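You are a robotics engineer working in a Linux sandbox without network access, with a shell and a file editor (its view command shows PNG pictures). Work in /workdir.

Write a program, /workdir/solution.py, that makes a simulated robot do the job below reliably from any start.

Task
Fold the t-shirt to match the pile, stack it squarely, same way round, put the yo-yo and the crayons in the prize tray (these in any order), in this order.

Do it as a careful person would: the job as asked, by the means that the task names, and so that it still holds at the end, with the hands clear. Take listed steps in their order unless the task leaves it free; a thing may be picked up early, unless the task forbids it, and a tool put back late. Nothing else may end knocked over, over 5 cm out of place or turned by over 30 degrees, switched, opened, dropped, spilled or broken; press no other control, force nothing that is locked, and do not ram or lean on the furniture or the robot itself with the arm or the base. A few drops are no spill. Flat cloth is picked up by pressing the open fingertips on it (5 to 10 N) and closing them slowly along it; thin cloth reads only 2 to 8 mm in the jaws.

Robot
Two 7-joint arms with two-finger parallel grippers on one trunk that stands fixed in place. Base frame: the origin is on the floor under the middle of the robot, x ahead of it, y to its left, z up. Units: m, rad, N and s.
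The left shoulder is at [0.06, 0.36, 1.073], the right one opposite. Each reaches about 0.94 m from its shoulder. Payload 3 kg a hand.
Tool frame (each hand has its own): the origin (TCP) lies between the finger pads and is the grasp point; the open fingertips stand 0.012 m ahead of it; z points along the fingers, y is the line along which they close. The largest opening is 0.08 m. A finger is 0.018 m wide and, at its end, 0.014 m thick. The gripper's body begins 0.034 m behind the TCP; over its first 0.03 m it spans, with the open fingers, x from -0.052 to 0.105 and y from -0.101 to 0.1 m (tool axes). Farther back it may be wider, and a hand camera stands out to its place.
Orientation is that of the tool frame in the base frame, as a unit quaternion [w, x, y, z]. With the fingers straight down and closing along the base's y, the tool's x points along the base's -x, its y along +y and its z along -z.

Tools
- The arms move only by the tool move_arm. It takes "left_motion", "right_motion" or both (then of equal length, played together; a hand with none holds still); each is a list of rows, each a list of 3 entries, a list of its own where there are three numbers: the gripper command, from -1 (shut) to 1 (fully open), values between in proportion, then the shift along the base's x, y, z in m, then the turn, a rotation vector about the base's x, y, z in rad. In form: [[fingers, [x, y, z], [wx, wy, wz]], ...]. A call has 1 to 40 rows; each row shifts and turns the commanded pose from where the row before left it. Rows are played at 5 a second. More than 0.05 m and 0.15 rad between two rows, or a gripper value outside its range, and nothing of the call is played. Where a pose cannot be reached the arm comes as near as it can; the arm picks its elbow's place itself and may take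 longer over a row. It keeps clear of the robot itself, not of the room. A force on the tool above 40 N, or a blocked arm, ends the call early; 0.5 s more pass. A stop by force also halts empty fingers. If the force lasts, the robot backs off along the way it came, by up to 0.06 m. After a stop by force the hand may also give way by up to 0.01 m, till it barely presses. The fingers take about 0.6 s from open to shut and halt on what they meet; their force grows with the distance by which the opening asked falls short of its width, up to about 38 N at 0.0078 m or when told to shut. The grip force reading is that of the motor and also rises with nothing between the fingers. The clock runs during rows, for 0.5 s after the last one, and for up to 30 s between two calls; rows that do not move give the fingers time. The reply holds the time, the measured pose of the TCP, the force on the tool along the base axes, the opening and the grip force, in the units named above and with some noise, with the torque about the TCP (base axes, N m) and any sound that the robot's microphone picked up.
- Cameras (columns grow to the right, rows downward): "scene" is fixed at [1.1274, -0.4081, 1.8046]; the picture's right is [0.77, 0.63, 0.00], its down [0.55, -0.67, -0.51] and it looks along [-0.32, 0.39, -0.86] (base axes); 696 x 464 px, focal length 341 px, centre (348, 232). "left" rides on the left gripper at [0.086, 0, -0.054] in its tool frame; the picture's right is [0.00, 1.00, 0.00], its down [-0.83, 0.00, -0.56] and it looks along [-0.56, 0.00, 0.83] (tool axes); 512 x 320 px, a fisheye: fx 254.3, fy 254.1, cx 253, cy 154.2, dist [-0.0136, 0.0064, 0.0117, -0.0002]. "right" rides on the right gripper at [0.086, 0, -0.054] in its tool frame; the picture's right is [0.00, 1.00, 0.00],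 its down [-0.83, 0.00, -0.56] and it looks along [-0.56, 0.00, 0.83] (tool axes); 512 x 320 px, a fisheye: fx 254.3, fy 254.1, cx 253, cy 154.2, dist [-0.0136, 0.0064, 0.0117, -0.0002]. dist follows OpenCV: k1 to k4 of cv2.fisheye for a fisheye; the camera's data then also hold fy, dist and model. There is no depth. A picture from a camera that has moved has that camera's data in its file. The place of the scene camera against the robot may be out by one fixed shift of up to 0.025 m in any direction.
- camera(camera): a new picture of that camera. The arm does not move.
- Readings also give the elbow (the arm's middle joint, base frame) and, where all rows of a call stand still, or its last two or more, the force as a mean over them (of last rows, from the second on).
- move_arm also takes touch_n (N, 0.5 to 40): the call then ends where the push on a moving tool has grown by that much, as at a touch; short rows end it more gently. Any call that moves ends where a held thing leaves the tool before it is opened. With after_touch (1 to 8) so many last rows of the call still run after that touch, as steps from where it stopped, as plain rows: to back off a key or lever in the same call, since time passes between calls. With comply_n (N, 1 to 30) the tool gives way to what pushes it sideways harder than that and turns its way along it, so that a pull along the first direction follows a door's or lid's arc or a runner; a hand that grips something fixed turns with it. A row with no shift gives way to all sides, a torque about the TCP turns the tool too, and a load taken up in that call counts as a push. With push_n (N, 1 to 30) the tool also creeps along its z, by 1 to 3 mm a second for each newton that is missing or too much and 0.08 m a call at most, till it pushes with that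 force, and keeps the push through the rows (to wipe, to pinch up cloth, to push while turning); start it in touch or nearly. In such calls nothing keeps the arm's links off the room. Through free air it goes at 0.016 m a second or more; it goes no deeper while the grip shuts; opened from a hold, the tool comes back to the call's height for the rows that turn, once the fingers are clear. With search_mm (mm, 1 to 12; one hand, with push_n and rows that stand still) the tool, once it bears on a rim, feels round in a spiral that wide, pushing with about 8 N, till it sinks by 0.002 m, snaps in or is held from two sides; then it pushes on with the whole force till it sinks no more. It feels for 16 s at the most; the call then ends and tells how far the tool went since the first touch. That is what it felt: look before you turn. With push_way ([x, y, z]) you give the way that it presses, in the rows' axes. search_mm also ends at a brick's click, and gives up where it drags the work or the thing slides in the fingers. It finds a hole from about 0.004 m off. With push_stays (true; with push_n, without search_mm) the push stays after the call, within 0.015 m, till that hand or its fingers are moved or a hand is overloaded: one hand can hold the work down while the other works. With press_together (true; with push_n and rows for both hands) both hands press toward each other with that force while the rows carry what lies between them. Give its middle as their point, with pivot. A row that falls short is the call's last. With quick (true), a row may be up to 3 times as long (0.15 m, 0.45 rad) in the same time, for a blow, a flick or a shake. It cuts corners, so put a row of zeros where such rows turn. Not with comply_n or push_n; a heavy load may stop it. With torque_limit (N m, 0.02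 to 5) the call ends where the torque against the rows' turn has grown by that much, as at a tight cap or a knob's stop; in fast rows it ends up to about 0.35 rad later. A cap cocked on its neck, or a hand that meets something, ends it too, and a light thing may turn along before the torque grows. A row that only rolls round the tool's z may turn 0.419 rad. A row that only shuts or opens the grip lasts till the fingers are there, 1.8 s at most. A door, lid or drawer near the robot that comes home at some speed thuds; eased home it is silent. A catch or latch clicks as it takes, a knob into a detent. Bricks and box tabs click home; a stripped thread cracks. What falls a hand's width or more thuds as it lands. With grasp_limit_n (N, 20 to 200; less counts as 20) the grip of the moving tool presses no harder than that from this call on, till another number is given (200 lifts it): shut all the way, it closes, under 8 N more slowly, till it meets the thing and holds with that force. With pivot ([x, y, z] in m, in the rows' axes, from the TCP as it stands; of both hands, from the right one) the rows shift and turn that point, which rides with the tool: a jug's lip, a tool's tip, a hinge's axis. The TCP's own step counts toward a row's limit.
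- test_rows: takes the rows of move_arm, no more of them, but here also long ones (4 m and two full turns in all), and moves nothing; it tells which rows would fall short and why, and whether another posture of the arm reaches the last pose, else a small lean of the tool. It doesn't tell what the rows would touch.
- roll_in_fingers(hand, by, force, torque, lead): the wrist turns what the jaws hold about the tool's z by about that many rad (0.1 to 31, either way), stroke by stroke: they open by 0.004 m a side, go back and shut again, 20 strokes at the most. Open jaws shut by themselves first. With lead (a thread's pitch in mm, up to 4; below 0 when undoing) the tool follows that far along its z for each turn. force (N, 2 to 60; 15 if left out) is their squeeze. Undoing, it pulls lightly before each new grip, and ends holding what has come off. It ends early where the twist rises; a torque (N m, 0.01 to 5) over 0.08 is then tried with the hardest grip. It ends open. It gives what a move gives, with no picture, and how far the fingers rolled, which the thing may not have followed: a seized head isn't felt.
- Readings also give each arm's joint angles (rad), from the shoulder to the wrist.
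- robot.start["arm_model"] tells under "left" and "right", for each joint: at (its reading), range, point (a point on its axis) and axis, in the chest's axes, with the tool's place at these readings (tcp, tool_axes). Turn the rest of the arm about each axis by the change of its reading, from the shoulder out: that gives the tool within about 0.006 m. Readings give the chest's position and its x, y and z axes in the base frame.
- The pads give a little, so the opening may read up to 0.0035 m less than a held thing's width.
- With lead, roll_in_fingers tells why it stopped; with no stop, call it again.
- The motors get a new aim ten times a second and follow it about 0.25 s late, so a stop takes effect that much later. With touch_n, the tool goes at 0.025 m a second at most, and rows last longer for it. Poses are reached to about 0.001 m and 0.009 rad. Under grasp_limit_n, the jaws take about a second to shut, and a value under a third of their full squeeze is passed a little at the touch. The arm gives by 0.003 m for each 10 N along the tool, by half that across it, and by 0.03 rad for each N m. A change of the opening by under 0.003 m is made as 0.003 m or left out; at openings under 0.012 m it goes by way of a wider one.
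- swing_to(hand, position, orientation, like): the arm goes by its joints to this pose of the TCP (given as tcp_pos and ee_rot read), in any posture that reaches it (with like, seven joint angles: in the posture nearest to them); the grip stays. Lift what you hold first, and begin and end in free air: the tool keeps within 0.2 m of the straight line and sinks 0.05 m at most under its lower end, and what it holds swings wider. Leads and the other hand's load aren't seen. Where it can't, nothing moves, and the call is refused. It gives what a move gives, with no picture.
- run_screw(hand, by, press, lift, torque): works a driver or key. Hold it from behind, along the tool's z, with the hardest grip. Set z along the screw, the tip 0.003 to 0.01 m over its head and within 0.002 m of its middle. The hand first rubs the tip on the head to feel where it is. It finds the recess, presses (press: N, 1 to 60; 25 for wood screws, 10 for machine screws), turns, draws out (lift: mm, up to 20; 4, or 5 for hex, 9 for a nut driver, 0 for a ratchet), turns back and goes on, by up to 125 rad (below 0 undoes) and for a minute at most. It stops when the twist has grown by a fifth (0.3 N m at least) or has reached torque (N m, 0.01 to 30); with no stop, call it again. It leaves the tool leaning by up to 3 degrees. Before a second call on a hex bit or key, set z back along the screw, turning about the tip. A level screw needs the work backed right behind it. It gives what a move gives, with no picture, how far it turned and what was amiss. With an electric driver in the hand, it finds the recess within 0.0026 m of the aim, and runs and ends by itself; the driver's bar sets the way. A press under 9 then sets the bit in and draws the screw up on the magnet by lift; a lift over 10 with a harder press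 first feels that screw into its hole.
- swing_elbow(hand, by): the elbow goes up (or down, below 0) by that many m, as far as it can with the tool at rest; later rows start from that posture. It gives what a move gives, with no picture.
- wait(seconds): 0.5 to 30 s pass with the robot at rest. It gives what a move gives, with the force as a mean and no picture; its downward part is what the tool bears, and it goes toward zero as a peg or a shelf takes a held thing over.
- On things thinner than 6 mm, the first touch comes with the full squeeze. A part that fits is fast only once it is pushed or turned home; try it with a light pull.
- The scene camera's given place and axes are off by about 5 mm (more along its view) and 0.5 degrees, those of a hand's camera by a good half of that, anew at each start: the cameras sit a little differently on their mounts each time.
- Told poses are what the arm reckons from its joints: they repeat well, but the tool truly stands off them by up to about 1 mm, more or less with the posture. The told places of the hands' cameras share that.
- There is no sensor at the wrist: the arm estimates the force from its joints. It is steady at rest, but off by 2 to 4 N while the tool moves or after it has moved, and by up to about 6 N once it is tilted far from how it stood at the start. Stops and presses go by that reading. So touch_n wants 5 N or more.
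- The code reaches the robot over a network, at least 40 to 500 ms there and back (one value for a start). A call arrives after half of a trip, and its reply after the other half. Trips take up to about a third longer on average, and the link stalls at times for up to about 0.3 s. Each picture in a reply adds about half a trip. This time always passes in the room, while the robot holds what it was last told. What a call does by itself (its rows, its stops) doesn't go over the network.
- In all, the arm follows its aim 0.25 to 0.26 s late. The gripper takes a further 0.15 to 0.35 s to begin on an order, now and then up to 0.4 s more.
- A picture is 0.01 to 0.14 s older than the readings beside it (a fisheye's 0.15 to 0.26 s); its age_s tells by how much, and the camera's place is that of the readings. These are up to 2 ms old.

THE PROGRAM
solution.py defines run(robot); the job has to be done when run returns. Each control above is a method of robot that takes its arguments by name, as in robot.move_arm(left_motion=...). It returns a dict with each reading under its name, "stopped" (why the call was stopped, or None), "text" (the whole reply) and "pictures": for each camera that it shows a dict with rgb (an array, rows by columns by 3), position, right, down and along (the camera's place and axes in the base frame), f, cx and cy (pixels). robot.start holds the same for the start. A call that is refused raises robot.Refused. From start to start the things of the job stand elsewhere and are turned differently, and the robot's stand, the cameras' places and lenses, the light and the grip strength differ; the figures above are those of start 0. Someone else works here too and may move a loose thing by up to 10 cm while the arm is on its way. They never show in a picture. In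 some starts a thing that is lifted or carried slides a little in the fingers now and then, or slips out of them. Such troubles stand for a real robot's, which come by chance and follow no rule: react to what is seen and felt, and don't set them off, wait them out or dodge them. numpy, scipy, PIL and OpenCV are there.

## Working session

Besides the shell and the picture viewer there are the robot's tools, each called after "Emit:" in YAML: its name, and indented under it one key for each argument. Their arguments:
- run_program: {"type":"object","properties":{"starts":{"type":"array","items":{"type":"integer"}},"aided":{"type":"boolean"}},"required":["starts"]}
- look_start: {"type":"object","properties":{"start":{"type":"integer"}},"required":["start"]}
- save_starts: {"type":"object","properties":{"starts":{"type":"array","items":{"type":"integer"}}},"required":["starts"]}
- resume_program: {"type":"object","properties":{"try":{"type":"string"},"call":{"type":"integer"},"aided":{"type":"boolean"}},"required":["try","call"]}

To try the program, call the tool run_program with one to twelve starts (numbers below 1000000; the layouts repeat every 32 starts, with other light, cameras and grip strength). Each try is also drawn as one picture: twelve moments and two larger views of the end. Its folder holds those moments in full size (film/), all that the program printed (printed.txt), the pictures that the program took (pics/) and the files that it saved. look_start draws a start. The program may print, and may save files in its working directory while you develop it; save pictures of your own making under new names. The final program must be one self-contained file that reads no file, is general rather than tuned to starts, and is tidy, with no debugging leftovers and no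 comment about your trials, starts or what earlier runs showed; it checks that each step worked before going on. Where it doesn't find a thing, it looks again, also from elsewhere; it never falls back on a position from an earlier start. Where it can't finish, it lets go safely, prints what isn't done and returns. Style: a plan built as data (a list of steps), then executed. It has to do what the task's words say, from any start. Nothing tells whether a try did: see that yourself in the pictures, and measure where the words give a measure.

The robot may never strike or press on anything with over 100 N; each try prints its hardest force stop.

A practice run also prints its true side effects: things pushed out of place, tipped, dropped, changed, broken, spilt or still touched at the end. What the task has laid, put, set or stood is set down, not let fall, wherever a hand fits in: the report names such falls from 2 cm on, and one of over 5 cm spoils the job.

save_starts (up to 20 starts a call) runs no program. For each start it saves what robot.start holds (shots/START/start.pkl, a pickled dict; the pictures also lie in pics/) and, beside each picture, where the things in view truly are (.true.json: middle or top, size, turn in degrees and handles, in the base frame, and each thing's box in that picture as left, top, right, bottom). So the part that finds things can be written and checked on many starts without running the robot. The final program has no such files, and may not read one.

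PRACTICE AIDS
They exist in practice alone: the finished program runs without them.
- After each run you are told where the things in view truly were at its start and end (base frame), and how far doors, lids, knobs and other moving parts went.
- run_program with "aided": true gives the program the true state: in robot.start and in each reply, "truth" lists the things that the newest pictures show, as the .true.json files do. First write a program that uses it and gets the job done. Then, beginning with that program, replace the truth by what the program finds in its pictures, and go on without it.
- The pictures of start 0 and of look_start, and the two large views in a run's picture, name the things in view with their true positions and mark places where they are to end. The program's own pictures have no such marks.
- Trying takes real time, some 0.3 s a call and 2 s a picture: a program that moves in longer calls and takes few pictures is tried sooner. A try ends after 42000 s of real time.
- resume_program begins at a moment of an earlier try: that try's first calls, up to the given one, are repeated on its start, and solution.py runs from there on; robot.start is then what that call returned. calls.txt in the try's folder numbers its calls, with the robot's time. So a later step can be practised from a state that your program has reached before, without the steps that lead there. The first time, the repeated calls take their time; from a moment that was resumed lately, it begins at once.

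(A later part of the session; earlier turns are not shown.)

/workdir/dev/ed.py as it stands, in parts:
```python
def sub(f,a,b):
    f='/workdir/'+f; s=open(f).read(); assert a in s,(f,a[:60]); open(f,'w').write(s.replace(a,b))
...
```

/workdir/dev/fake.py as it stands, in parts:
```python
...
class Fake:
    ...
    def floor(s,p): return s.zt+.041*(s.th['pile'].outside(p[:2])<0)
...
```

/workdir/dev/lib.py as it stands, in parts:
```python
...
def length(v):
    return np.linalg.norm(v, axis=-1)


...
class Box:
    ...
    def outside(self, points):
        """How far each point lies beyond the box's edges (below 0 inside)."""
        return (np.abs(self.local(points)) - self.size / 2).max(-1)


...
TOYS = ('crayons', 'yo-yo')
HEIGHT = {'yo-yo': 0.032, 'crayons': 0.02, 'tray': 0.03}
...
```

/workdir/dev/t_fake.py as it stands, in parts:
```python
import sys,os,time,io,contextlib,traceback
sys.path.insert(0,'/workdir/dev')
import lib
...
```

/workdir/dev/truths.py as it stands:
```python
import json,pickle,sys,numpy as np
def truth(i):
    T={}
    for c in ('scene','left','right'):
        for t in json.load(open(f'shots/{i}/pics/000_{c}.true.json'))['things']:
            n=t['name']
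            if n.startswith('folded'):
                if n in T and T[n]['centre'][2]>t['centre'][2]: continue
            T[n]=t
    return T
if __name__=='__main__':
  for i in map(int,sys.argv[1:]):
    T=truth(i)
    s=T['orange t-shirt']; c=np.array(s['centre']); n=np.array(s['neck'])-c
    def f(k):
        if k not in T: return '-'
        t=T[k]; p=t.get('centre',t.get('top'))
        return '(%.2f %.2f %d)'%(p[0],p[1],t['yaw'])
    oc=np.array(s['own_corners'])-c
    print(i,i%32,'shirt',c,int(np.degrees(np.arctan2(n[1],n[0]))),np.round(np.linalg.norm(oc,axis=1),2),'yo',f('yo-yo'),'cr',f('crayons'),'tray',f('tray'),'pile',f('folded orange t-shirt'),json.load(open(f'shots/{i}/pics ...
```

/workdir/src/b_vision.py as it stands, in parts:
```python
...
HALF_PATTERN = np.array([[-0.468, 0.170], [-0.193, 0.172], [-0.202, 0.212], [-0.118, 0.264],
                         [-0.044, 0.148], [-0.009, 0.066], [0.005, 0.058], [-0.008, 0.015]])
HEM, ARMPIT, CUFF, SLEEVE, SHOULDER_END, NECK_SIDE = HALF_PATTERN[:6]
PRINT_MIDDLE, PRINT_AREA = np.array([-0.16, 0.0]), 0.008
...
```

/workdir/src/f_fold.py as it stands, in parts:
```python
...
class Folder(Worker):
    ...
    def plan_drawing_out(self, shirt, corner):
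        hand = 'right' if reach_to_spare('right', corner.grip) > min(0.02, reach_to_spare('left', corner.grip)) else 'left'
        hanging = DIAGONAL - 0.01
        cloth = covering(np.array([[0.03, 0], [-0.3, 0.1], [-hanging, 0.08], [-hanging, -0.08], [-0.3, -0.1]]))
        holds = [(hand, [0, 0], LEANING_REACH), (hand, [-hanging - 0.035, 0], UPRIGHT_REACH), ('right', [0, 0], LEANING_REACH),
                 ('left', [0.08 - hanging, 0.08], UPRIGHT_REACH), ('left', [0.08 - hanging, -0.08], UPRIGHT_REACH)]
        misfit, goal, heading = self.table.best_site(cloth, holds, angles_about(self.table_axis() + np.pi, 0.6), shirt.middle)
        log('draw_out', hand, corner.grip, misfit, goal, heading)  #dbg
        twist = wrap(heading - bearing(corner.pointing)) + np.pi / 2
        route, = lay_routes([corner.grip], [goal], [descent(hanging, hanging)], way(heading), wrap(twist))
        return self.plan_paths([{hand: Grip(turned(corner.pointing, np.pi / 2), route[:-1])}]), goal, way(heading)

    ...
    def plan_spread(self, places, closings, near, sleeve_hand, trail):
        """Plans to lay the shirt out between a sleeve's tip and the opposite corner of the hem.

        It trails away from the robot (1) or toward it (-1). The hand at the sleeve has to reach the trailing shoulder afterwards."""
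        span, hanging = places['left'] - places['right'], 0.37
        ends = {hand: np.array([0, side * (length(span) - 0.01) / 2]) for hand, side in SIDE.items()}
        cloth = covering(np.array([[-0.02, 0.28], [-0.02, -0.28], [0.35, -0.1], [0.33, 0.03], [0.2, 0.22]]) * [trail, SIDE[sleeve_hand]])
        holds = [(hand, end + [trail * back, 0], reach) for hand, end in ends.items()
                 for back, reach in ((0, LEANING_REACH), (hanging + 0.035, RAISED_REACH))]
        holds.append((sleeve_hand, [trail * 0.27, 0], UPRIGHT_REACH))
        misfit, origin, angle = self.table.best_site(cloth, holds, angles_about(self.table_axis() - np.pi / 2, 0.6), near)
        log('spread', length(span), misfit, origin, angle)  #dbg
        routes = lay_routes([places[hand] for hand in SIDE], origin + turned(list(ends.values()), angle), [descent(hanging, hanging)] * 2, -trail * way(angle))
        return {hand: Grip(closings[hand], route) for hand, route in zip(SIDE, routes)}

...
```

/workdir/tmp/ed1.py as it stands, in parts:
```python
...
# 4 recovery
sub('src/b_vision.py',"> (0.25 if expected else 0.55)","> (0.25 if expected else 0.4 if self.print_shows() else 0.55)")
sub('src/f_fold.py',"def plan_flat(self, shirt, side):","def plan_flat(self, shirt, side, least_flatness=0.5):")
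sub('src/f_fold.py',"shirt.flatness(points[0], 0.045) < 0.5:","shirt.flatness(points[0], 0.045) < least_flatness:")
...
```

View /workdir/tmp/m.png

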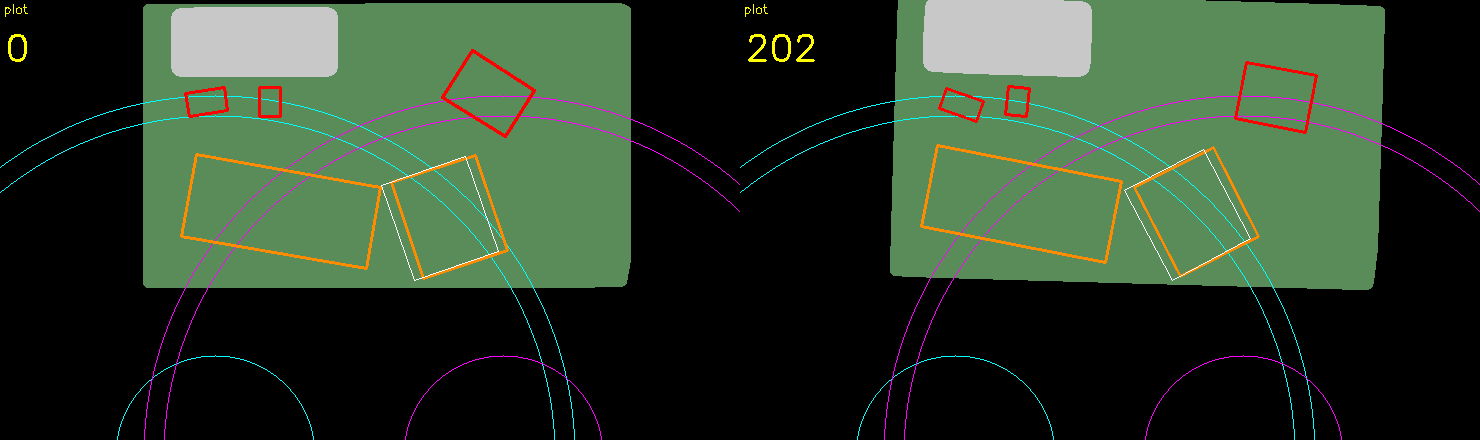

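```bash
cd /workdir && grep -E "found (cray|yo)|^plan |^park|draw_nearer|^carry|trouble" runs/032_start202/log.txt | cut -c1-260; echo; grep -E "found (cray|yo)|^plan |^park|draw_nearer|^carry|trouble" tmp/f_start202/log.txt | cut -c1-260 | head -20; cat dev/fake.py
```

```text
   found crayons Box(centre=array([0.931, 0.347]), size=array([0.096, 0.052]), angle=np.float64(1.2277723899610935))
park crayons Box(centre=array([0.668, 0.14 ]), size=array([0.473, 0.528]), angle=np.float64(4.589409431529985)) None
   found yo-yo Box(centre=array([0.938, 0.209]), size=array([0.06 , 0.048]), angle=np.float64(3.141592653589793))
park yo-yo Box(centre=array([0.668, 0.14 ]), size=array([0.473, 0.528]), angle=np.float64(4.589409431529985)) (np.float64(0.13146883061554104), 'left', array([ 0.925,  0.209,  0.752, -3.142,  0.7  , -0.   ]), array([ 0.838,  0.488,  0.752, -1.776,  0.143,  0.6
carry yo-yo left [ 0.925  0.209  0.752 -3.142  0.7   -0.   ] [ 0.838  0.488  0.752 -1.776  0.143  0.685]
   found crayons Box(centre=array([0.931, 0.347]), size=array([0.096, 0.052]), angle=np.float64(1.212025651067673))
park crayons Box(centre=array([0.668, 0.14 ]), size=array([0.473, 0.528]), angle=np.float64(4.589409431529985)) None
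   found crayons Box(centre=array([0.931, 0.347]), size=array([0.096, 0.051]), angle=np.float64(1.2490457207486465))
park crayons Box(centre=array([0.668, 0.14 ]), size=array([0.473, 0.528]), angle=np.float64(4.589409431529985)) None
   found crayons Box(centre=array([0.93 , 0.347]), size=array([0.096, 0.052]), angle=np.float64(1.2277723899610935))
plan None
draw_nearer crayons left [ 0.924  0.361  0.767 -3.157  0.7   -0.011] [-0.11   0.002  0.   ]
   found crayons Box(centre=array([0.824, 0.348]), size=array([0.095, 0.046]), angle=np.float64(1.2490458539067009))
plan (np.float64(0.013120902276179455), 'left', array([ 0.824,  0.348,  0.752, -1.893,  0.   ,  0.   ]), array([ 0.64 , -0.14 ,  0.752, -1.86 ,  0.   ,  0.   ]))
carry crayons left [ 0.824  0.348  0.752 -1.893  0.     0.   ] [ 0.64  -0.14   0.752 -1.86   0.     0.   ]
   found crayons Box(centre=array([ 0.638, -0.144]), size=array([0.094, 0.043]), angle=np.float64(1.2847448625289406))
plan (np.float64(0.18684100701186154), 'right', array([ 0.644, -0.124,  0.752,  1.285, -0.169, -0.576]), array([ 0.93 , -0.401,  0.756,  2.945,  0.588, -0.117]))
carry crayons right [ 0.644 -0.124  0.752  1.285 -0.169 -0.576] [ 0.93  -0.401  0.756  2.945  0.588 -0.117]
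trouble a move ended early (stopped in row 6 (right hand): the held thing left the tool; the commanded pose is now the measured one)
   found crayons Box(centre=array([ 0.637, -0.119]), size=array([0.094, 0.043]), angle=np.float64(1.3397057163673964))
plan (np.float64(0.18621090031651905), 'right', array([ 0.642, -0.099,  0.752,  1.34 , -0.137, -0.584]), array([ 0.93 , -0.401,  0.756,  2.946,  0.589, -0.117]))
carry crayons right [ 0.642 -0.099  0.752  1.34  -0.137 -0.584] [ 0.93  -0.401  0.756  2.946  0.589 -0.117]
trouble a move ended early (stopped in row 28 (right hand): the held thing left the tool; the commanded pose is now the measured one)
   found crayons Box(centre=array([ 0.792, -0.141]), size=array([0.098, 0.044]), angle=np.float64(2.55359012071789))
   found crayons Box(centre=array([ 0.794, -0.141]), size=array([0.095, 0.045]), angle=np.float64(2.55359012071789))
plan (np.float64(0.014115333289721976), 'right', array([ 0.794, -0.141,  0.752,  2.554,  0.   , -0.   ]), array([ 0.66 , -0.16 ,  0.752,  2.519,  0.   , -0.   ]))
carry crayons right [ 0.794 -0.141  0.752  2.554  0.    -0.   ] [ 0.66  -0.16   0.752  2.519  0.    -0.   ]
   found crayons Box(centre=array([ 0.66 , -0.161]), size=array([0.095, 0.043]), angle=np.float64(2.5127964183513014))
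plan (np.float64(0.1906567451677577), 'right', array([ 0.643, -0.149,  0.752,  2.513,  0.485, -0.353]), array([ 0.93 , -0.401,  0.756,  2.946,  0.589, -0.117]))
carry crayons right [ 0.643 -0.149  0.752  2.513  0.485 -0.353] [ 0.93  -0.401  0.756  2.946  0.589 -0.117]
   found crayons Box(centre=array([ 0.962, -0.414]), size=array([0.096, 0.042]), angle=np.float64(2.9441971562223026))
   found yo-yo Box(centre=array([0.835, 0.513]), size=array([0.055, 0.05 ]), angle=np.float64(3.141592653589793))
plan (np.float64(0.012825972904945651), 'left', array([ 0.835,  0.513,  0.752, -0.262,  0.097, -0.026]), array([ 0.66 , -0.14 ,  0.752, -0.21 ,  0.098, -0.021]))
carry yo-yo left [ 0.835  0.513  0.752 -0.262  0.097 -0.026] [ 0.66  -0.14   0.752 -0.21   0.098 -0.021]
trouble a move ended early (stopped in row 14 (left hand): the held thing left the tool; the commanded pose is now the measured one)
   found yo-yo Box(centre=array([0.77 , 0.285]), size=array([0.055, 0.05 ]), angle=np.float64(1.8925468329726058))
   found yo-yo Box(centre=array([0.773, 0.279]), size=array([0.05 , 0.047]), angle=np.float64(3.141592653589793))
plan (np.float64(0.009200063607699933), 'left', array([ 0.773,  0.279,  0.752, -0.785, -0.   ,  0.   ]), array([ 0.64 , -0.14 ,  0.752, -0.81 , -0.   ,  0.   ]))
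carry yo-yo left [ 0.773  0.279  0.752 -0.785 -0.     0.   ] [ 0.64  -0.14   0.752 -0.81  -0.     0.   ]
trouble a move ended early (stopped in row 7 (left hand): the held thing left the tool; the commanded pose is now the measured one)
   found yo-yo Box(centre=array([0.771, 0.256]), size=array([0.052, 0.047]), angle=np.float64(3.141592653589793))
plan (np.float64(0.009283878480409655), 'left', array([ 0.771,  0.256,  0.752, -1.047, -0.   ,  0.   ]), array([ 0.64 , -0.14 ,  0.752, -1.11 , -0.   ,  0.   ]))
carry yo-yo left [ 0.771  0.256  0.752 -1.047 -0.     0.   ] [ 0.64  -0.14   0.752 -1.11  -0.     0.   ]
   found yo-yo Box(centre=array([ 0.64 , -0.145]), size=array([0.05, 0.05]), angle=np.float64(1.5707963267948966))
plan (np.float64(0.1960507681690029), 'right', array([ 0.645, -0.137,  0.752,  1.047, -0.3  , -0.52 ]), array([ 0.911, -0.478,  0.756,  2.945,  0.588, -0.117]))
carry yo-yo right [ 0.645 -0.137  0.752  1.047 -0.3   -0.52 ] [ 0.911 -0.478  0.756  2.945  0.588 -0.117]
trouble a move ended early (stopped in row 9 (right hand): the held thing left the tool; the commanded pose is now the measured one)
   found yo-yo Box(centre=array([ 0.665, -0.102]), size=array([0.05, 0.05]), angle=np.float64(1.5707963267948966))
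   found yo-yo Box(centre=array([ 0.665, -0.102]), size=array([0.05, 0.05]), angle=np.float64(1.5707963267948966))
plan (np.float64(0.19505732293231934), 'right', array([ 0.667, -0.093,  0.752,  1.309, -0.155, -0.58 ]), array([ 0.911, -0.478,  0.756,  2.945,  0.588, -0.117]))
carry yo-yo right [ 0.667 -0.093  0.752  1.309 -0.155 -0.58 ] [ 0.911 -0.478  0.756  2.945  0.588 -0.117]
   found yo-yo Box(centre=array([ 0.925, -0.479]), size=array([0.06 , 0.047]), angle=np.float64(0.0))
   found crayons Box(centre=array([ 0.963, -0.408]), size=array([0.098, 0.044]), angle=np.float64(2.7828219778625694))
   found yo-yo Box(centre=array([ 0.925, -0.48 ]), size=array([0.06, 0.05]), angle=np.float64(3.141592653589793))

   found crayons Box(centre=array([0.936, 0.344]), size=array([0.097, 0.054]), angle=np.float64(1.2298174313621653))
park crayons Box(centre=array([0.681, 0.138]), size=array([0.473, 0.528]), angle=np.float64(4.533825246113045)) None
   found yo-yo Box(centre=array([0.945, 0.205]), size=array([0.071, 0.054]), angle=np.float64(3.017237678069088))
park yo-yo Box(centre=array([0.681, 0.138]), size=array([0.473, 0.528]), angle=np.float64(4.533825246113045)) None
   found crayons Box(centre=array([0.936, 0.344]), size=array([0.097, 0.054]), angle=np.float64(1.2341214991578968))
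park crayons Box(centre=array([0.681, 0.138]), size=array([0.473, 0.528]), angle=np.float64(4.533825246113045)) None
   found yo-yo Box(centre=array([0.945, 0.204]), size=array([0.07 , 0.052]), angle=np.float64(3.141592653589793))
park yo-yo Box(centre=array([0.681, 0.138]), size=array([0.473, 0.528]), angle=np.float64(4.533825246113045)) None
   found crayons Box(centre=array([0.936, 0.344]), size=array([0.097, 0.053]), angle=np.float64(1.2490457207486465))
park crayons Box(centre=array([0.681, 0.138]), size=array([0.473, 0.528]), angle=np.float64(4.533825246113045)) None
   found yo-yo Box(centre=array([0.945, 0.205]), size=array([0.071, 0.054]), angle=np.float64(3.030935513977856))
park yo-yo Box(centre=array([0.681, 0.138]), size=array([0.473, 0.528]), angle=np.float64(4.533825246113045)) None
   found crayons Box(centre=array([0.936, 0.344]), size=array([0.097, 0.054]), angle=np.float64(1.2490457207486465))
plan None
draw_nearer crayons left [ 0.922  0.337  0.767 -3.16   0.7   -0.013] [-0.11   0.002  0.   ]
trouble the fingers did not meet the crayons
   found crayons Box(centre=array([0.936, 0.344]), size=array([0.096, 0.053]), angle=np.float64(1.2490458539067009))
plan None
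draw_nearer crayons left [ 0.921  0.337  0.767 -3.16   0.7   -0.013] [-0.11   0.002  0.   ]
trouble the fingers did not meet the crayons
"""kinematic stand-in with painted pictures and a geometric cloth, to catch coding errors and check planning on all stands"""
import numpy as np,pickle,cv2
from scipy.spatial.transform import Rotation as R
import lib
from lib import *
from truths import truth
COL={'table':(130,175,135),'cloth':(205,115,45),'yo-yo':(200,35,35),'crayons':(30,90,190),'tray':(110,50,170),'white':(225,225,225)}
MAT=np.stack(np.meshgrid(np.arange(-.47,.01,.003),np.arange(-.27,.27,.003)),-1).reshape(-1,2)
MAT=MAT[[cv2.pointPolygonTest(np.float32(PATTERN),p.tolist(),False)>0 for p in MAT]]
PRINT=(np.abs(MAT-PRINT_MIDDLE)<[.035,.06]).all(1)
class Fake:
    class Refused(Exception): pass
    def __init__(s,start):
        s.start=pickle.load(open(f'/workdir/shots/{start}/start.pkl','rb')); s.d=dict(s.start); T=truth(start); rng=np.random.default_rng(start)
        P=lambda k:np.array(T[k].get('centre',T[k].get('top'))[:2]); A=lambda k:np.radians(T[k]['yaw']); F='folded orange t-shirt'; L='pizza box leaflet'; H='orange t-shirt'
        s.zt=T['yo-yo']['foot_top_z'][0]
        pairs=[(P(H),(-.135,.36)),(P('tray'),(.15,-.3))]+([(P(F),(-.16,-.33))] if F in T else [])+([(P(L),(.255,.33))]*3 if L in T else [])
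        a,b=(np.array(x) for x in zip(*pairs)); ang=np.angle(((a-a.mean(0))@[1,1j]*np.conj((b-b.mean(0))@[1,1j])).sum())
        s.table=Box(a.mean(0)-turned(b.mean(0),ang),np.array([.7,1.2]),ang)
        s.th={'yo-yo':Box(P('yo-yo'),np.array([.054,.054]),0),'crayons':Box(P('crayons'),np.array([.092,.04]),A('crayons')),'tray':Box(P('tray'),np.array([.17,.12]),A('tray')),
              'pile':Box(P(F),np.array([.244,.215]),A(F)+np.pi/2) if F in T else Box(s.table.place([-.16,rng.uniform(-.38,-.28)]),np.array([.244,.215]),ang+rng.uniform(-.25,.25))}
        s.leaf=Box(s.table.place([.255,.33]),np.array([.193,.42]),ang)
        while min(s.leaf.outside(s.th[k].corners()).min() for k in TOYS)<.03: s.leaf.centre=s.leaf.centre+.005*way(ang)
        tip=np.array(T[H]['own_corners'][3][:2]); s.xy=P(H)+turned(MAT-[-.2,0],0)*.25; k=length(MAT-SLEEVE)<.15
        s.xy[k]=tip+turned(MAT[k]-SLEEVE,bearing(tip-P(H))-1.45)*.7
        s.state='heap'; s.up=False; s.held={}; s.toy={}; s.top=0; s.events=[]; s.rel={}; s.side=1
    def floor(s,p): return s.zt+.041*(s.th['pile'].outside(p[:2])<0)
    def wait(s,seconds): return s.d
    def move_arm(s,touch_n=None,grasp_limit_n=None,push_n=None,push_way=None,**kw):
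        d=s.d=dict(s.d,stopped=None,text=''); assert len({len(v) for v in kw.values()})==1
        for k,rows in kw.items():
            h=k[:-7]; p=np.array(d[h+'_tcp_pos']); r=R.from_quat(np.roll(d[h+'_ee_rot'],-1)); assert 1<=len(rows)<=40
            for g,dp,dr in rows[:6] if touch_n==5 and len(kw)==2 else rows:
                assert np.linalg.norm(dp)<=0.05 and np.linalg.norm(dr)<=0.15,(dp,dr)
                p=p+dp; r=R.from_rotvec(dr)*r
                if h in s.held: s.top=max(s.top,p[2]-s.zt)
                for n in TOYS:
                    if push_n and length(s.th[n].centre-p[:2])<.04: s.th[n].centre=s.th[n].centre+dp[:2]
                if touch_n==18:
                    b=s.th['pile']
                    if b.outside((p-dp)[:2])<.0105+.012*length(r.as_matrix()[:2,2]):
                        t=r.as_matrix()[:2,1]; slip=(.9 if length(r.as_matrix()[:2,2])>.35 else .3)*((p[:2]+turned(b.centre-(p-dp)[:2],dr[2])-b.centre)@t)*t
                        f=lambda q:p[:2]+turned(q-(p-dp)[:2],dr[2])-slip
                        if b.outside(s.xy.mean(0))<0: s.xy=f(s.xy)
                        b.centre=f(b.centre); b.angle+=dr[2]
                elif touch_n and p[2]<s.floor(p)+0.012: p[2]=s.floor(p)+0.012; d['stopped']='touch'; break
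            yaw=bearing(r.as_matrix()[:,1]); w=(g+1)*.04
            if g==-1 and h not in s.held and h not in s.toy and grasp_limit_n:
                n=[n for n in TOYS if length(s.th[n].centre-p[:2])<.028]
                if n: s.toy[h]=(n[0],s.th[n[0]].angle-yaw)
                elif length(s.xy-p[:2]).min()<.01: s.held[h]=(p[:2],yaw)
                else: s.events.append('miss')
            if h in s.toy:
                n,a=s.toy[h]; s.th[n].centre=p[:2]; s.th[n].angle=a+yaw; w=max(w,s.th[n].size[1])
                if g>-1: del s.toy[h]; s.events.append('%s%s%.0f'%(n[0],h[0],1e3*(p[2]-s.zt)))
            if h in s.held:
                w=max(w,.006 if s.state=='strip' else .003)
                if s.state=='heap' and s.top>.4 and p[2]<s.zt+.06:
                    u=unit(np.array(rows[len(rows)//2][1][:2])); m=turned(MAT-SLEEVE,-bearing(SLEEVE-HEM*[1,-1])); m[:,1]=np.clip(m[:,1],-.08,.08)
                    s.xy=p[:2]+turned(m*[.97,1]+[.02,0],bearing(u)); s.state='cone'; s.held[h]=(p[:2],yaw)
                if g>-1: s.rel[h]=(*s.held.pop(h),p[:2],yaw)
            d[h+'_tcp_pos']=p.tolist(); d[h+'_ee_rot']=np.roll(r.as_quat(),1).tolist(); d[h+'_gripper_width']=w
        if s.rel and not s.held: s.released(list(s.rel.values())); s.rel={}; s.top=0
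        d['clock']+=0.7+0.2*len(rows)
        return d
    def released(s,G):
        a=np.array([g[0] for g in G]); b=np.array([g[2] for g in G])
        if len(G)==1:
            if s.state=='bundle' and s.top>.2:
                u=unit(s.xy.mean(0)-a[0]); n=turned(u,np.pi/2); s.xy-=2*np.outer((s.xy-a[0])@n,n); s.up=True; s.state='turned'
            s.xy=b[0]+turned(s.xy-a[0],G[0][3]-G[0][1]); s.events.append('one')
        elif s.top<.2 and s.state!='turned':
            n=turned(unit(a[1]-a[0]),np.pi/2); n*=np.sign((s.xy.mean(0)-a[0])@n); e=np.minimum((s.xy-a[0])@n,0); s.xy-=2*np.outer(e,n); s.state={'flat':'side','side':'strip'}.get(s.state,s.state); s.events.append(s.state)
        else:
            src=s.xy
            if s.state in('cone','diag','flat'):
                a=np.array([MAT[(length(s.xy-q)+(0 if s.state=='cone' else s.under)).argmin()] for q in a]); src=MAT
            m=turned(src-a[0],-bearing(a[1]-a[0])); s.under=m[:,1]*np.sign(m[PRINT,1].mean())<-.01; ang=bearing(b[1]-b[0])
            m[:,1]=(np.abs(m[:,1])-.015)*np.sign(turned(s.last-b[0],-ang)[1]); s.xy=b[0]+turned(m,ang)
            s.state={'cone':'diag','diag':'flat','strip':'turned'}.get(s.state,s.state); s.up=True; s.events.append(s.state)
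        bad=[n for n,b in [*s.th.items(),('leaf',s.leaf)] if b.outside(s.xy).min()<-.008 and not(n=='pile' and s.state=='turned')]+['edge']*int(s.table.outside(s.xy).max()>.03)
        if bad: s.events[-1]+='!'+'+'.join(bad)
    def test_rows(s,**kw):
        for rows in kw.values():
            assert len(rows)<=40 and sum(np.linalg.norm(r[1]) for r in rows)<4 and sum(np.linalg.norm(r[2]) for r in rows)<12.5
        assert len({len(v) for v in kw.values()})==1
        T=[np.array(s.d[k[:-7]+'_tcp_pos'])+np.cumsum([r[1] for r in rows],0) for k,rows in kw.items()]; s.last=np.mean([t[-5,:2] for t in T],0)
        return {'text':'every row is in reach'}
    def camera(s,camera):
        shot=dict(s.start['pictures'][camera])
        if camera=='scene': return {'pictures':{'scene':shot}}
        M=R.from_quat(np.roll(s.d[camera+'_ee_rot'],-1)).as_matrix()
        shot.update(position=s.d[camera+'_tcp_pos']+M@CAMERA_PLACE,right=M[:,1],down=M@unit([-.83,0,-.56]),along=M@unit([-.56,0,.83]))
        pic=Picture(shot); im=np.full((320,512,3),150,np.uint8); px=lambda p:np.int32(np.rint(np.stack(pic.pixels(p),-1)))
        def poly(c,z,k): cv2.fillPoly(im,[px(at_height(along_edges(c,.01),s.zt+z))],COL[k])
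        poly(s.table.corners(),0,'table'); poly(s.leaf.corners(),0,'white')
        for n,b in reversed(s.th.items()):
            for z in np.linspace(0,HEIGHT.get(n,.041),4): poly(b.centre+.027*way(np.arange(16)*np.pi/8) if n=='yo-yo' else b.corners(),z,'cloth' if n=='pile' else n)
        b=s.th['pile']; poly(Box(b.place([-.035,0]),np.array([.07,.12]),b.angle).corners(),.041,'white')
        pts=np.c_[s.table.place(np.clip(s.table.local(s.xy),-s.table.size/2-.005,s.table.size/2+.005)),s.zt+.004+.049*(b.outside(s.xy)<0)]
        for k,sel in (('cloth',slice(None)),('white',PRINT&s.up)):
            m=np.zeros((320,512),np.uint8); q=px(pts[sel]); q=q[(q>=0).all(1)&(q<[512,320]).all(1)]; m[q[:,1],q[:,0]]=1
            im[cv2.morphologyEx(m,cv2.MORPH_CLOSE,np.ones((5,5)))>0]=COL[k]
        im[255:,110:145]=im[255:,360:395]=225
        return {'pictures':{camera:dict(shot,rgb=im)}}
```

```bash
cd /workdir && cat > tmp/ed2.py <<'EOF'
import sys; sys.path.insert(0,'/workdir/dev')
from ed import *
sub('dev/fake.py',"                elif touch_n and p[2]<s.floor(p)","                elif touch_n==5 and any(b.outside(p[:2])<0 and p[2]<s.zt+HEIGHT[n]+.012 for n,b in s.th.items() if n in TOYS): d['stopped']='touch'; break\n                elif touch_n and p[2]<s.floor(p)")
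sub('dev/fake.py',"<.0105+.012*length(r.as_matrix()[:2,2]):","<.0105:")
sub('src/b_vision.py',"HEM, ARMPIT, CUFF, SLEEVE, SHOULDER_END, NECK_SIDE = HALF_PATTERN[:6]","HEM, SLEEVE, SHOULDER_END, NECK_SIDE = HALF_PATTERN[[0, 3, 4, 5]]")
sub('src/f_fold.py',"misfit, goal, heading = self.table.best_site","_, goal, heading = self.table.best_site")
sub('src/f_fold.py',"corner.grip, misfit, goal, heading)","corner.grip, _, goal, heading)")
sub('src/f_fold.py',"misfit, origin, angle = self.table.best_site","_, origin, angle = self.table.best_site")
sub('src/f_fold.py',"length(span), misfit, origin, angle)","length(span), _, origin, angle)")
EOF
python3 tmp/ed2.py && python3 dev/build.py lib && python3 dev/build.py && (OMP_NUM_THREADS=1 python3 dev/t_fake.py 0 40 2>&1 | tail -20 | cut -c1-200); grep final tmp/f_start40/log.txt | head -3; ls runs/032_start360/pics | head -5; head -c 600 runs/032_start360/calls.txt
```

```text
0 21s sim434 diag flat side strip turned cl17 cr29 yl17 yr37 toys1 off[0.015 0.005] All done.
40 25s sim426 cr17 yr17 diag flat side strip one!edge turned cr17 cr29 yr21 toys2 off[0.014 0.004] Trouble: the shirt does not lie neatly|Trouble: the cloth is out of reach|Trouble: the shirt does not
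final [0.252 0.223] [-0.118 -0.103] [0.12  0.104] size [0.237 0.206] out/edge/mid/turn [0.001 0.009 0.004 0.004] widths [0.205 0.205 0.204]
final [0.252 0.223] [-0.118 -0.103] [0.12  0.104] size [0.237 0.206] out/edge/mid/turn [0.001 0.009 0.004 0.004] widths [0.205 0.205 0.204]
final [0.252 0.223] [-0.118 -0.103] [0.12  0.104] size [0.237 0.206] out/edge/mid/turn [0.001 0.009 0.004 0.004] widths [0.205 0.205 0.204]
000_left.json
000_left.png
000_right.json
000_right.png
000_scene.json
1 3.7 s move_arm
2 3.9 s camera
3 4.3 s camera
4 8.1 s move_arm
5 8.4 s camera
6 11.7 s move_arm
7 11.9 s camera
8 16.7 s move_arm
9 23.1 s move_arm
10 24.1 s move_arm
11 29.0 s move_arm
12 36.4 s move_arm
13 37.6 s move_arm
14 40.5 s move_arm
15 40.8 s camera
16 46.7 s move_arm
17 47.0 s camera
18 53.7 s move_arm
19 57.5 s move_arm
20 57.7 s camera
21 61.3 s move_arm
22 67.7 s move_arm
23 72.0 s move_arm
24 73.2 s move_arm
25 74.7 s move_arm
26 78.7 s move_arm
27 79.0 s camera
28 82.6 s move_arm
29 86.4 s move_arm
30 86.6 s camera
31 89.8 s move_arm
32 95.3 s move_arm
33 98.9 s move_arm
34 10
```

```bash
cd /workdir && sed -i 's/np.array(\[.244,.215\])/np.array([.228,.203])/g' dev/fake.py && (OMP_NUM_THREADS=1 nohup nice python3 dev/t_fake.py all > tmp/all.txt 2>&1 &)
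```

```text
(no output)
```

Emit:
run_program:
  starts: [224,225,226,227,228,229,230,231,232,233,219,360]

```text
start 224: the program ran to its end; ended at 538 s after 197 calls; force stops 0; side effects: none; picture: runs/033_start224/film.png
truly, at the start (base frame, m): orange t-shirt middle [0.468, 0.099, 0.776], its own corners (two of the hem, then the upper outer ends) [[0.485, 0.042, 0.755], [0.441, 0.073, 0.751], [0.502, 0.105, 0.751], [0.323, 0.114, 0.757]], the middle of its top edge [0.434, 0.144, 0.751], 21% lying open; yo-yo middle [0.698, 0.071, 0.766], turned -23.0 degrees; tray top [0.716, -0.477, 0.754], turned -122.0 degrees; crayons middle [0.697, 0.229, 0.76], turned 99.0 degrees; pizza box leaflet middle [0.857, 0.102, 0.882], turned -89.0 degrees
truly, at the end (base frame, m): orange t-shirt middle [0.448, -0.535, 0.804], its own corners (two of the hem, then the upper outer ends) [[0.587, -0.485, 0.801], [0.552, -0.586, 0.803], [0.479, -0.583, 0.809], [0.502, -0.511, 0.796]], the middle of its top edge [0.558, -0.543, 0.804], 29% lying open; yo-yo middle [0.736, -0.44, 0.77], turned -10.0 degrees; tray top [0.716, -0.477, 0.754], turned -122.0 degrees; crayons middle [0.697, -0.505, 0.764], turned 172.0 degrees
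Trouble: a move ended early (stopped in row 8 (left hand): the held thing left the tool; the commanded pose is now the measured one)
All done.

start 225: the program ran to its end; ended at 26 s after 13 calls; force stops 0; side effects: none; picture: runs/033_start225/film.png
truly, at the start (base frame, m): orange t-shirt middle [0.197, 0.791, 0.766], its own corners (two of the hem, then the upper outer ends) [[0.249, 0.761, 0.746], [0.196, 0.753, 0.742], [0.218, 0.819, 0.741], [0.083, 0.699, 0.747]], the middle of its top edge [0.142, 0.799, 0.742], 20% lying open; yo-yo middle [0.451, 0.845, 0.756], turned 39.0 degrees; tray top [0.866, 0.453, 0.744], turned -54.0 degrees; crayons middle [0.391, 0.913, 0.75], turned 100.0 degrees; folded orange t-shirt middle [0.623, 0.295, 0.771], turned -41.0 degrees; folded orange t-shirt middle [0.627, 0.295, 0.75], turned -44.0 degrees
truly, at the end (base frame, m): orange t-shirt middle [0.197, 0.791, 0.766], its own corners (two of the hem, then the upper outer ends) [[0.249, 0.761, 0.746], [0.196, 0.753, 0.742], [0.218, 0.819, 0.741], [0.083, 0.699, 0.747]], the middle of its top edge [0.142, 0.799, 0.742], 20% lying open; yo-yo middle [0.451, 0.845, 0.756], turned 39.0 degrees; tray top [0.866, 0.453, 0.744], turned -54.0 degrees; crayons middle [0.391, 0.913, 0.75], turned 100.0 degrees
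Trouble: a move ended early (out of reach)
Trouble: a move ended early (out of reach)
Not done: find the things on the table; feel the height of the table; measure the pile; move the toys out of the way; lay the shirt flat; fold its sides under; see that they are even; slide the pile to where both hands reach it; fold the shirt in half onto the pile; see that it lies neatly; put the crayons in the tray; put the yo-yo in the tray; see that both toys lie in the tray

start 226: the program ran to its end; ended at 937 s after 334 calls; force stops 0; side effects: none; picture: runs/033_start226/film.png
truly, at the start (base frame, m): orange t-shirt middle [0.504, -0.216, 0.766], its own corners (two of the hem, then the upper outer ends) [[0.527, -0.271, 0.745], [0.48, -0.245, 0.741], [0.537, -0.206, 0.74], [0.358, -0.218, 0.746]], the middle of its top edge [0.465, -0.176, 0.741], 20% lying open; yo-yo middle [0.716, -0.28, 0.755], turned 78.0 degrees; tray top [0.696, -0.905, 0.743], turned -76.0 degrees; crayons middle [0.696, -0.132, 0.749], turned 54.0 degrees
truly, at the end (base frame, m): orange t-shirt middle [0.569, -0.368, 0.748], its own corners (two of the hem, then the upper outer ends) [[0.342, -0.531, 0.741], [0.348, -0.18, 0.747], [0.695, -0.126, 0.741], [0.7, -0.593, 0.753]], the middle of its top edge [0.67, -0.375, 0.741], 69% lying open; yo-yo middle [0.703, -0.721, 0.755], turned 77.0 degrees; tray top [0.696, -0.905, 0.743], turned -76.0 degrees; crayons middle [0.781, -0.622, 0.749], turned 51.0 degrees
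Trouble: the shirt does not lie flat
Trouble: the shirt does not lie flat
Trouble: the shirt does not lie flat
Trouble: the shirt does not lie flat
Not done: lay the shirt flat; fold its sides under; see that they are even; slide the pile to where both hands reach it; fold the shirt in half onto the pile; see that it lies neatly; put the crayons in the tray; put the yo-yo in the tray; see that both toys lie in the tray

start 227: the program ran to its end; ended at 519 s after 199 calls; force stops 0; side effects: none; picture: runs/033_start227/film.png
truly, at the start (base frame, m): orange t-shirt middle [0.458, 0.085, 0.77], its own corners (two of the hem, then the upper outer ends) [[0.479, 0.029, 0.749], [0.433, 0.058, 0.745], [0.492, 0.094, 0.745], [0.312, 0.09, 0.751]], the middle of its top edge [0.421, 0.127, 0.745], 21% lying open; yo-yo middle [0.663, 0.078, 0.76], turned 154.0 degrees; tray top [0.867, -0.55, 0.748], turned -68.0 degrees; crayons middle [0.577, 0.272, 0.754], turned -11.0 degrees; pizza box leaflet middle [0.866, 0.092, 0.876], turned -87.0 degrees
truly, at the end (base frame, m): orange t-shirt middle [0.493, -0.634, 0.798], its own corners (two of the hem, then the upper outer ends) [[0.624, -0.551, 0.797], [0.615, -0.703, 0.789], [0.537, -0.633, 0.791], [0.536, -0.612, 0.802]], the middle of its top edge [0.604, -0.633, 0.794], 29% lying open; yo-yo middle [0.851, -0.516, 0.764], turned 75.0 degrees; tray top [0.869, -0.551, 0.748], turned -68.0 degrees; crayons middle [0.881, -0.594, 0.758], turned 178.0 degrees
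Trouble: the yo-yo is not between the fingers
Trouble: the pile does not slide
Trouble: the pile is not as it should be
All done.

start 228: the program ran to its end; ended at 428 s after 173 calls; force stops 0; side effects: none; picture: runs/033_start228/film.png
truly, at the start (base frame, m): orange t-shirt middle [0.523, 0.256, 0.771], its own corners (two of the hem, then the upper outer ends) [[0.549, 0.202, 0.75], [0.501, 0.225, 0.746], [0.555, 0.268, 0.745], [0.377, 0.244, 0.751]], the middle of its top edge [0.481, 0.293, 0.746], 21% lying open; yo-yo middle [0.664, 0.112, 0.76], turned -100.0 degrees; tray top [0.695, -0.443, 0.748], turned -103.0 degrees; crayons middle [0.687, 0.324, 0.754], turned -88.0 degrees; prize tray middle [0.695, -0.443, 0.759], turned -103.0 degrees; folded orange t-shirt middle [0.444, -0.486, 0.775], turned -88.0 degrees; pizza box leaflet middle [0.868, 0.159, 0.877], turned -92.0 degrees
truly, at the end (base frame, m): orange t-shirt middle [0.442, -0.489, 0.799], its own corners (two of the hem, then the upper outer ends) [[0.572, -0.406, 0.8], [0.576, -0.543, 0.798], [0.483, -0.498, 0.801], [0.498, -0.47, 0.797]], the middle of its top edge [0.555, -0.494, 0.803], 29% lying open; yo-yo middle [0.709, -0.419, 0.764], turned -36.0 degrees; tray top [0.695, -0.443, 0.748], turned -103.0 degrees; crayons middle [0.672, -0.472, 0.772], turned -31.0 degrees
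All done.

start 229: the program ran to its end; ended at 458 s after 175 calls; force stops 0; side effects: none; picture: runs/033_start229/film.png
truly, at the start (base frame, m): orange t-shirt middle [0.507, 0.004, 0.758], its own corners (two of the hem, then the upper outer ends) [[0.534, -0.049, 0.737], [0.486, -0.026, 0.734], [0.539, 0.017, 0.733], [0.362, -0.009, 0.739]], the middle of its top edge [0.465, 0.041, 0.734], 20% lying open; yo-yo middle [0.619, -0.087, 0.748], turned -106.0 degrees; tray top [0.872, -0.6, 0.736], turned -103.0 degrees; crayons middle [0.67, 0.067, 0.742], turned -91.0 degrees; pizza box leaflet middle [0.856, 0.015, 0.865], turned -84.0 degrees
truly, at the end (base frame, m): orange t-shirt middle [0.537, -0.707, 0.786], its own corners (two of the hem, then the upper outer ends) [[0.638, -0.594, 0.785], [0.671, -0.722, 0.787], [0.57, -0.704, 0.778], [0.582, -0.688, 0.78]], the middle of its top edge [0.645, -0.676, 0.781], 29% lying open; yo-yo middle [0.864, -0.561, 0.752], turned 0.0 degrees; tray top [0.872, -0.597, 0.736], turned -103.0 degrees; crayons middle [0.87, -0.635, 0.746], turned -13.0 degrees
All done.

start 230: the program ran to its end; ended at 604 s after 213 calls; force stops 0; side effects: none; picture: runs/033_start230/film.png
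truly, at the start (base frame, m): orange t-shirt middle [0.687, 0.275, 0.771], its own corners (two of the hem, then the upper outer ends) [[0.719, 0.224, 0.75], [0.668, 0.242, 0.746], [0.718, 0.29, 0.745], [0.543, 0.248, 0.751]], the middle of its top edge [0.642, 0.308, 0.746], 20% lying open; yo-yo middle [0.846, 0.091, 0.76], turned -92.0 degrees; tray top [0.927, -0.45, 0.748], turned -116.0 degrees; crayons middle [0.873, 0.277, 0.754], turned -63.0 degrees
truly, at the end (base frame, m): orange t-shirt middle [0.558, -0.467, 0.8], its own corners (two of the hem, then the upper outer ends) [[0.695, -0.447, 0.795], [0.667, -0.541, 0.803], [0.596, -0.474, 0.795], [0.604, -0.496, 0.801]], the middle of its top edge [0.665, -0.487, 0.808], 28% lying open; yo-yo middle [0.896, -0.474, 0.764], turned -20.0 degrees; tray top [0.927, -0.45, 0.748], turned -116.0 degrees; crayons middle [0.939, -0.416, 0.758], turned -20.0 degrees
Trouble: the yo-yo is not in the jaws
All done.

start 231: the program ran to its end; ended at 482 s after 197 calls; force stops 0; side effects: none; picture: runs/033_start231/film.png
truly, at the start (base frame, m): orange t-shirt middle [0.458, 0.217, 0.761], its own corners (two of the hem, then the upper outer ends) [[0.478, 0.161, 0.74], [0.433, 0.19, 0.736], [0.492, 0.225, 0.735], [0.313, 0.224, 0.741]], the middle of its top edge [0.422, 0.259, 0.736], 21% lying open; yo-yo middle [0.681, 0.105, 0.75], turned -89.0 degrees; tray top [0.724, -0.55, 0.738], turned -123.0 degrees; crayons middle [0.713, 0.29, 0.744], turned 95.0 degrees; pizza box leaflet middle [0.858, 0.182, 0.867], turned -91.0 degrees
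truly, at the end (base frame, m): orange t-shirt middle [0.447, -0.479, 0.788], its own corners (two of the hem, then the upper outer ends) [[0.54, -0.42, 0.785], [0.588, -0.5, 0.782], [0.474, -0.482, 0.781], [0.486, -0.407, 0.785]], the middle of its top edge [0.559, -0.459, 0.784], 28% lying open; yo-yo middle [0.706, -0.579, 0.754], turned -136.0 degrees; tray top [0.724, -0.55, 0.738], turned -123.0 degrees; crayons middle [0.745, -0.519, 0.748], turned 124.0 degrees
Trouble: the fingers did not meet the crayons
All done.

start 232: the program ran to its end; ended at 486 s after 190 calls; force stops 0; side effects: none; picture: runs/033_start232/film.png
truly, at the start (base frame, m): orange t-shirt middle [0.5, -0.196, 0.765], its own corners (two of the hem, then the upper outer ends) [[0.535, -0.245, 0.744], [0.484, -0.229, 0.74], [0.531, -0.179, 0.74], [0.358, -0.23, 0.745]], the middle of its top edge [0.454, -0.166, 0.74], 20% lying open; yo-yo middle [0.715, -0.259, 0.754], turned 98.0 degrees; tray top [0.756, -0.786, 0.742], turned -65.0 degrees; crayons middle [0.671, -0.15, 0.748], turned -95.0 degrees; pizza box leaflet middle [0.868, -0.187, 0.871], turned -88.0 degrees
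truly, at the end (base frame, m): orange t-shirt middle [0.534, -0.895, 0.794], its own corners (two of the hem, then the upper outer ends) [[0.639, -0.833, 0.791], [0.669, -0.885, 0.797], [0.572, -0.855, 0.789], [0.567, -0.878, 0.8]], the middle of its top edge [0.649, -0.885, 0.807], 26% lying open; yo-yo middle [0.738, -0.749, 0.758], turned 10.0 degrees; tray top [0.756, -0.786, 0.742], turned -65.0 degrees; crayons middle [0.759, -0.815, 0.752], turned -29.0 degrees
Trouble: the pile does not slide
Trouble: the pile is out of reach
Trouble: the pile is out of reach
Not done: slide the pile back

start 233: the program ran to its end; ended at 453 s after 182 calls; force stops 0; side effects: none; picture: runs/033_start233/film.png
truly, at the start (base frame, m): orange t-shirt middle [0.544, 0.111, 0.776], its own corners (two of the hem, then the upper outer ends) [[0.55, 0.051, 0.755], [0.512, 0.09, 0.751], [0.578, 0.111, 0.751], [0.403, 0.151, 0.756]], the middle of its top edge [0.518, 0.16, 0.751], 20% lying open; yo-yo middle [0.692, 0.023, 0.765], turned 102.0 degrees; tray top [0.799, -0.555, 0.753], turned -67.0 degrees; crayons middle [0.775, 0.174, 0.759], turned 21.0 degrees; folded orange t-shirt middle [0.514, -0.492, 0.781], turned -80.0 degrees; folded orange t-shirt middle [0.516, -0.494, 0.76], turned -83.0 degrees; prize tray middle [0.799, -0.555, 0.764], turned -67.0 degrees
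truly, at the end (base frame, m): orange t-shirt middle [0.518, -0.495, 0.804], its own corners (two of the hem, then the upper outer ends) [[0.635, -0.427, 0.801], [0.635, -0.521, 0.797], [0.555, -0.506, 0.797], [0.566, -0.496, 0.798]], the middle of its top edge [0.628, -0.489, 0.806], 28% lying open; yo-yo middle [0.806, -0.58, 0.769], turned 158.0 degrees; tray top [0.799, -0.555, 0.753], turned -67.0 degrees; crayons middle [0.786, -0.525, 0.763], turned 4.0 degrees
All done.

start 219: the program ran to its end; ended at 511 s after 306 calls; force stops 0; side effects: none; picture: runs/033_start219/film.png
truly, at the start (base frame, m): orange t-shirt middle [0.424, 0.026, 0.773], its own corners (two of the hem, then the upper outer ends) [[0.457, -0.024, 0.753], [0.406, -0.007, 0.749], [0.455, 0.041, 0.748], [0.281, -0.003, 0.754]], the middle of its top edge [0.379, 0.058, 0.749], 20% lying open; yo-yo middle [0.656, -0.032, 0.763], turned 6.0 degrees; tray top [0.794, -0.706, 0.751], turned -63.0 degrees; crayons middle [0.664, 0.124, 0.757], turned -76.0 degrees; folded orange t-shirt middle [0.506, -0.613, 0.778], turned -83.0 degrees; pizza box leaflet middle [0.819, 0.024, 0.88], turned -83.0 degrees; folded orange t-shirt middle [0.505, -0.622, 0.757], turned -86.0 degrees
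truly, at the end (base frame, m): orange t-shirt middle [0.608, -0.054, 0.753], its own corners (two of the hem, then the upper outer ends) [[0.578, 0.197, 0.749], [0.504, 0.179, 0.749], [0.679, -0.167, 0.752], [0.589, -0.176, 0.748]], the middle of its top edge [0.672, -0.264, 0.749], 52% lying open; yo-yo middle [0.721, -0.461, 0.763], turned 14.0 degrees; tray top [0.794, -0.706, 0.751], turned -63.0 degrees; crayons middle [0.669, 0.125, 0.757], turned -77.0 degrees
Trouble: a move ended early (stopped in row 15 (right hand): the held thing left the tool; the commanded pose is now the measured one)
Trouble: the yo-yo is not between the fingers
Trouble: the sides are not folded evenly
Trouble: the cloth is out of reach
Trouble: the cloth is out of reach
Trouble: the cloth is out of reach
Trouble: the pile does not slide
Trouble: the pile does not slide
Not done: slide the pile to where both hands reach it; fold the shirt in half onto the pile; see that it lies neatly; put the crayons in the tray; put the yo-yo in the tray; see that both toys lie in the tray

start 360: the program ran to its end; ended at 521 s after 187 calls; force stops 0; side effects: none; picture: runs/033_start360/film.png
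truly, at the start (base frame, m): orange t-shirt middle [0.5, -0.196, 0.769], its own corners (two of the hem, then the upper outer ends) [[0.535, -0.245, 0.749], [0.484, -0.229, 0.745], [0.531, -0.179, 0.744], [0.358, -0.23, 0.75]], the middle of its top edge [0.454, -0.166, 0.745], 20% lying open; yo-yo middle [0.715, -0.259, 0.759], turned 98.0 degrees; tray top [0.756, -0.786, 0.747], turned -65.0 degrees; crayons middle [0.671, -0.15, 0.753], turned -95.0 degrees; pizza box leaflet middle [0.868, -0.187, 0.876], turned -88.0 degrees
truly, at the end (base frame, m): orange t-shirt middle [0.502, -0.908, 0.798], its own corners (two of the hem, then the upper outer ends) [[0.59, -0.844, 0.789], [0.616, -0.893, 0.793], [0.528, -0.879, 0.794], [0.53, -0.873, 0.795]], the middle of its top edge [0.605, -0.87, 0.787], 27% lying open; yo-yo middle [0.736, -0.739, 0.763], turned 11.0 degrees; tray top [0.756, -0.786, 0.747], turned -65.0 degrees; crayons middle [0.767, -0.816, 0.757], turned -29.0 degrees
All done.
```

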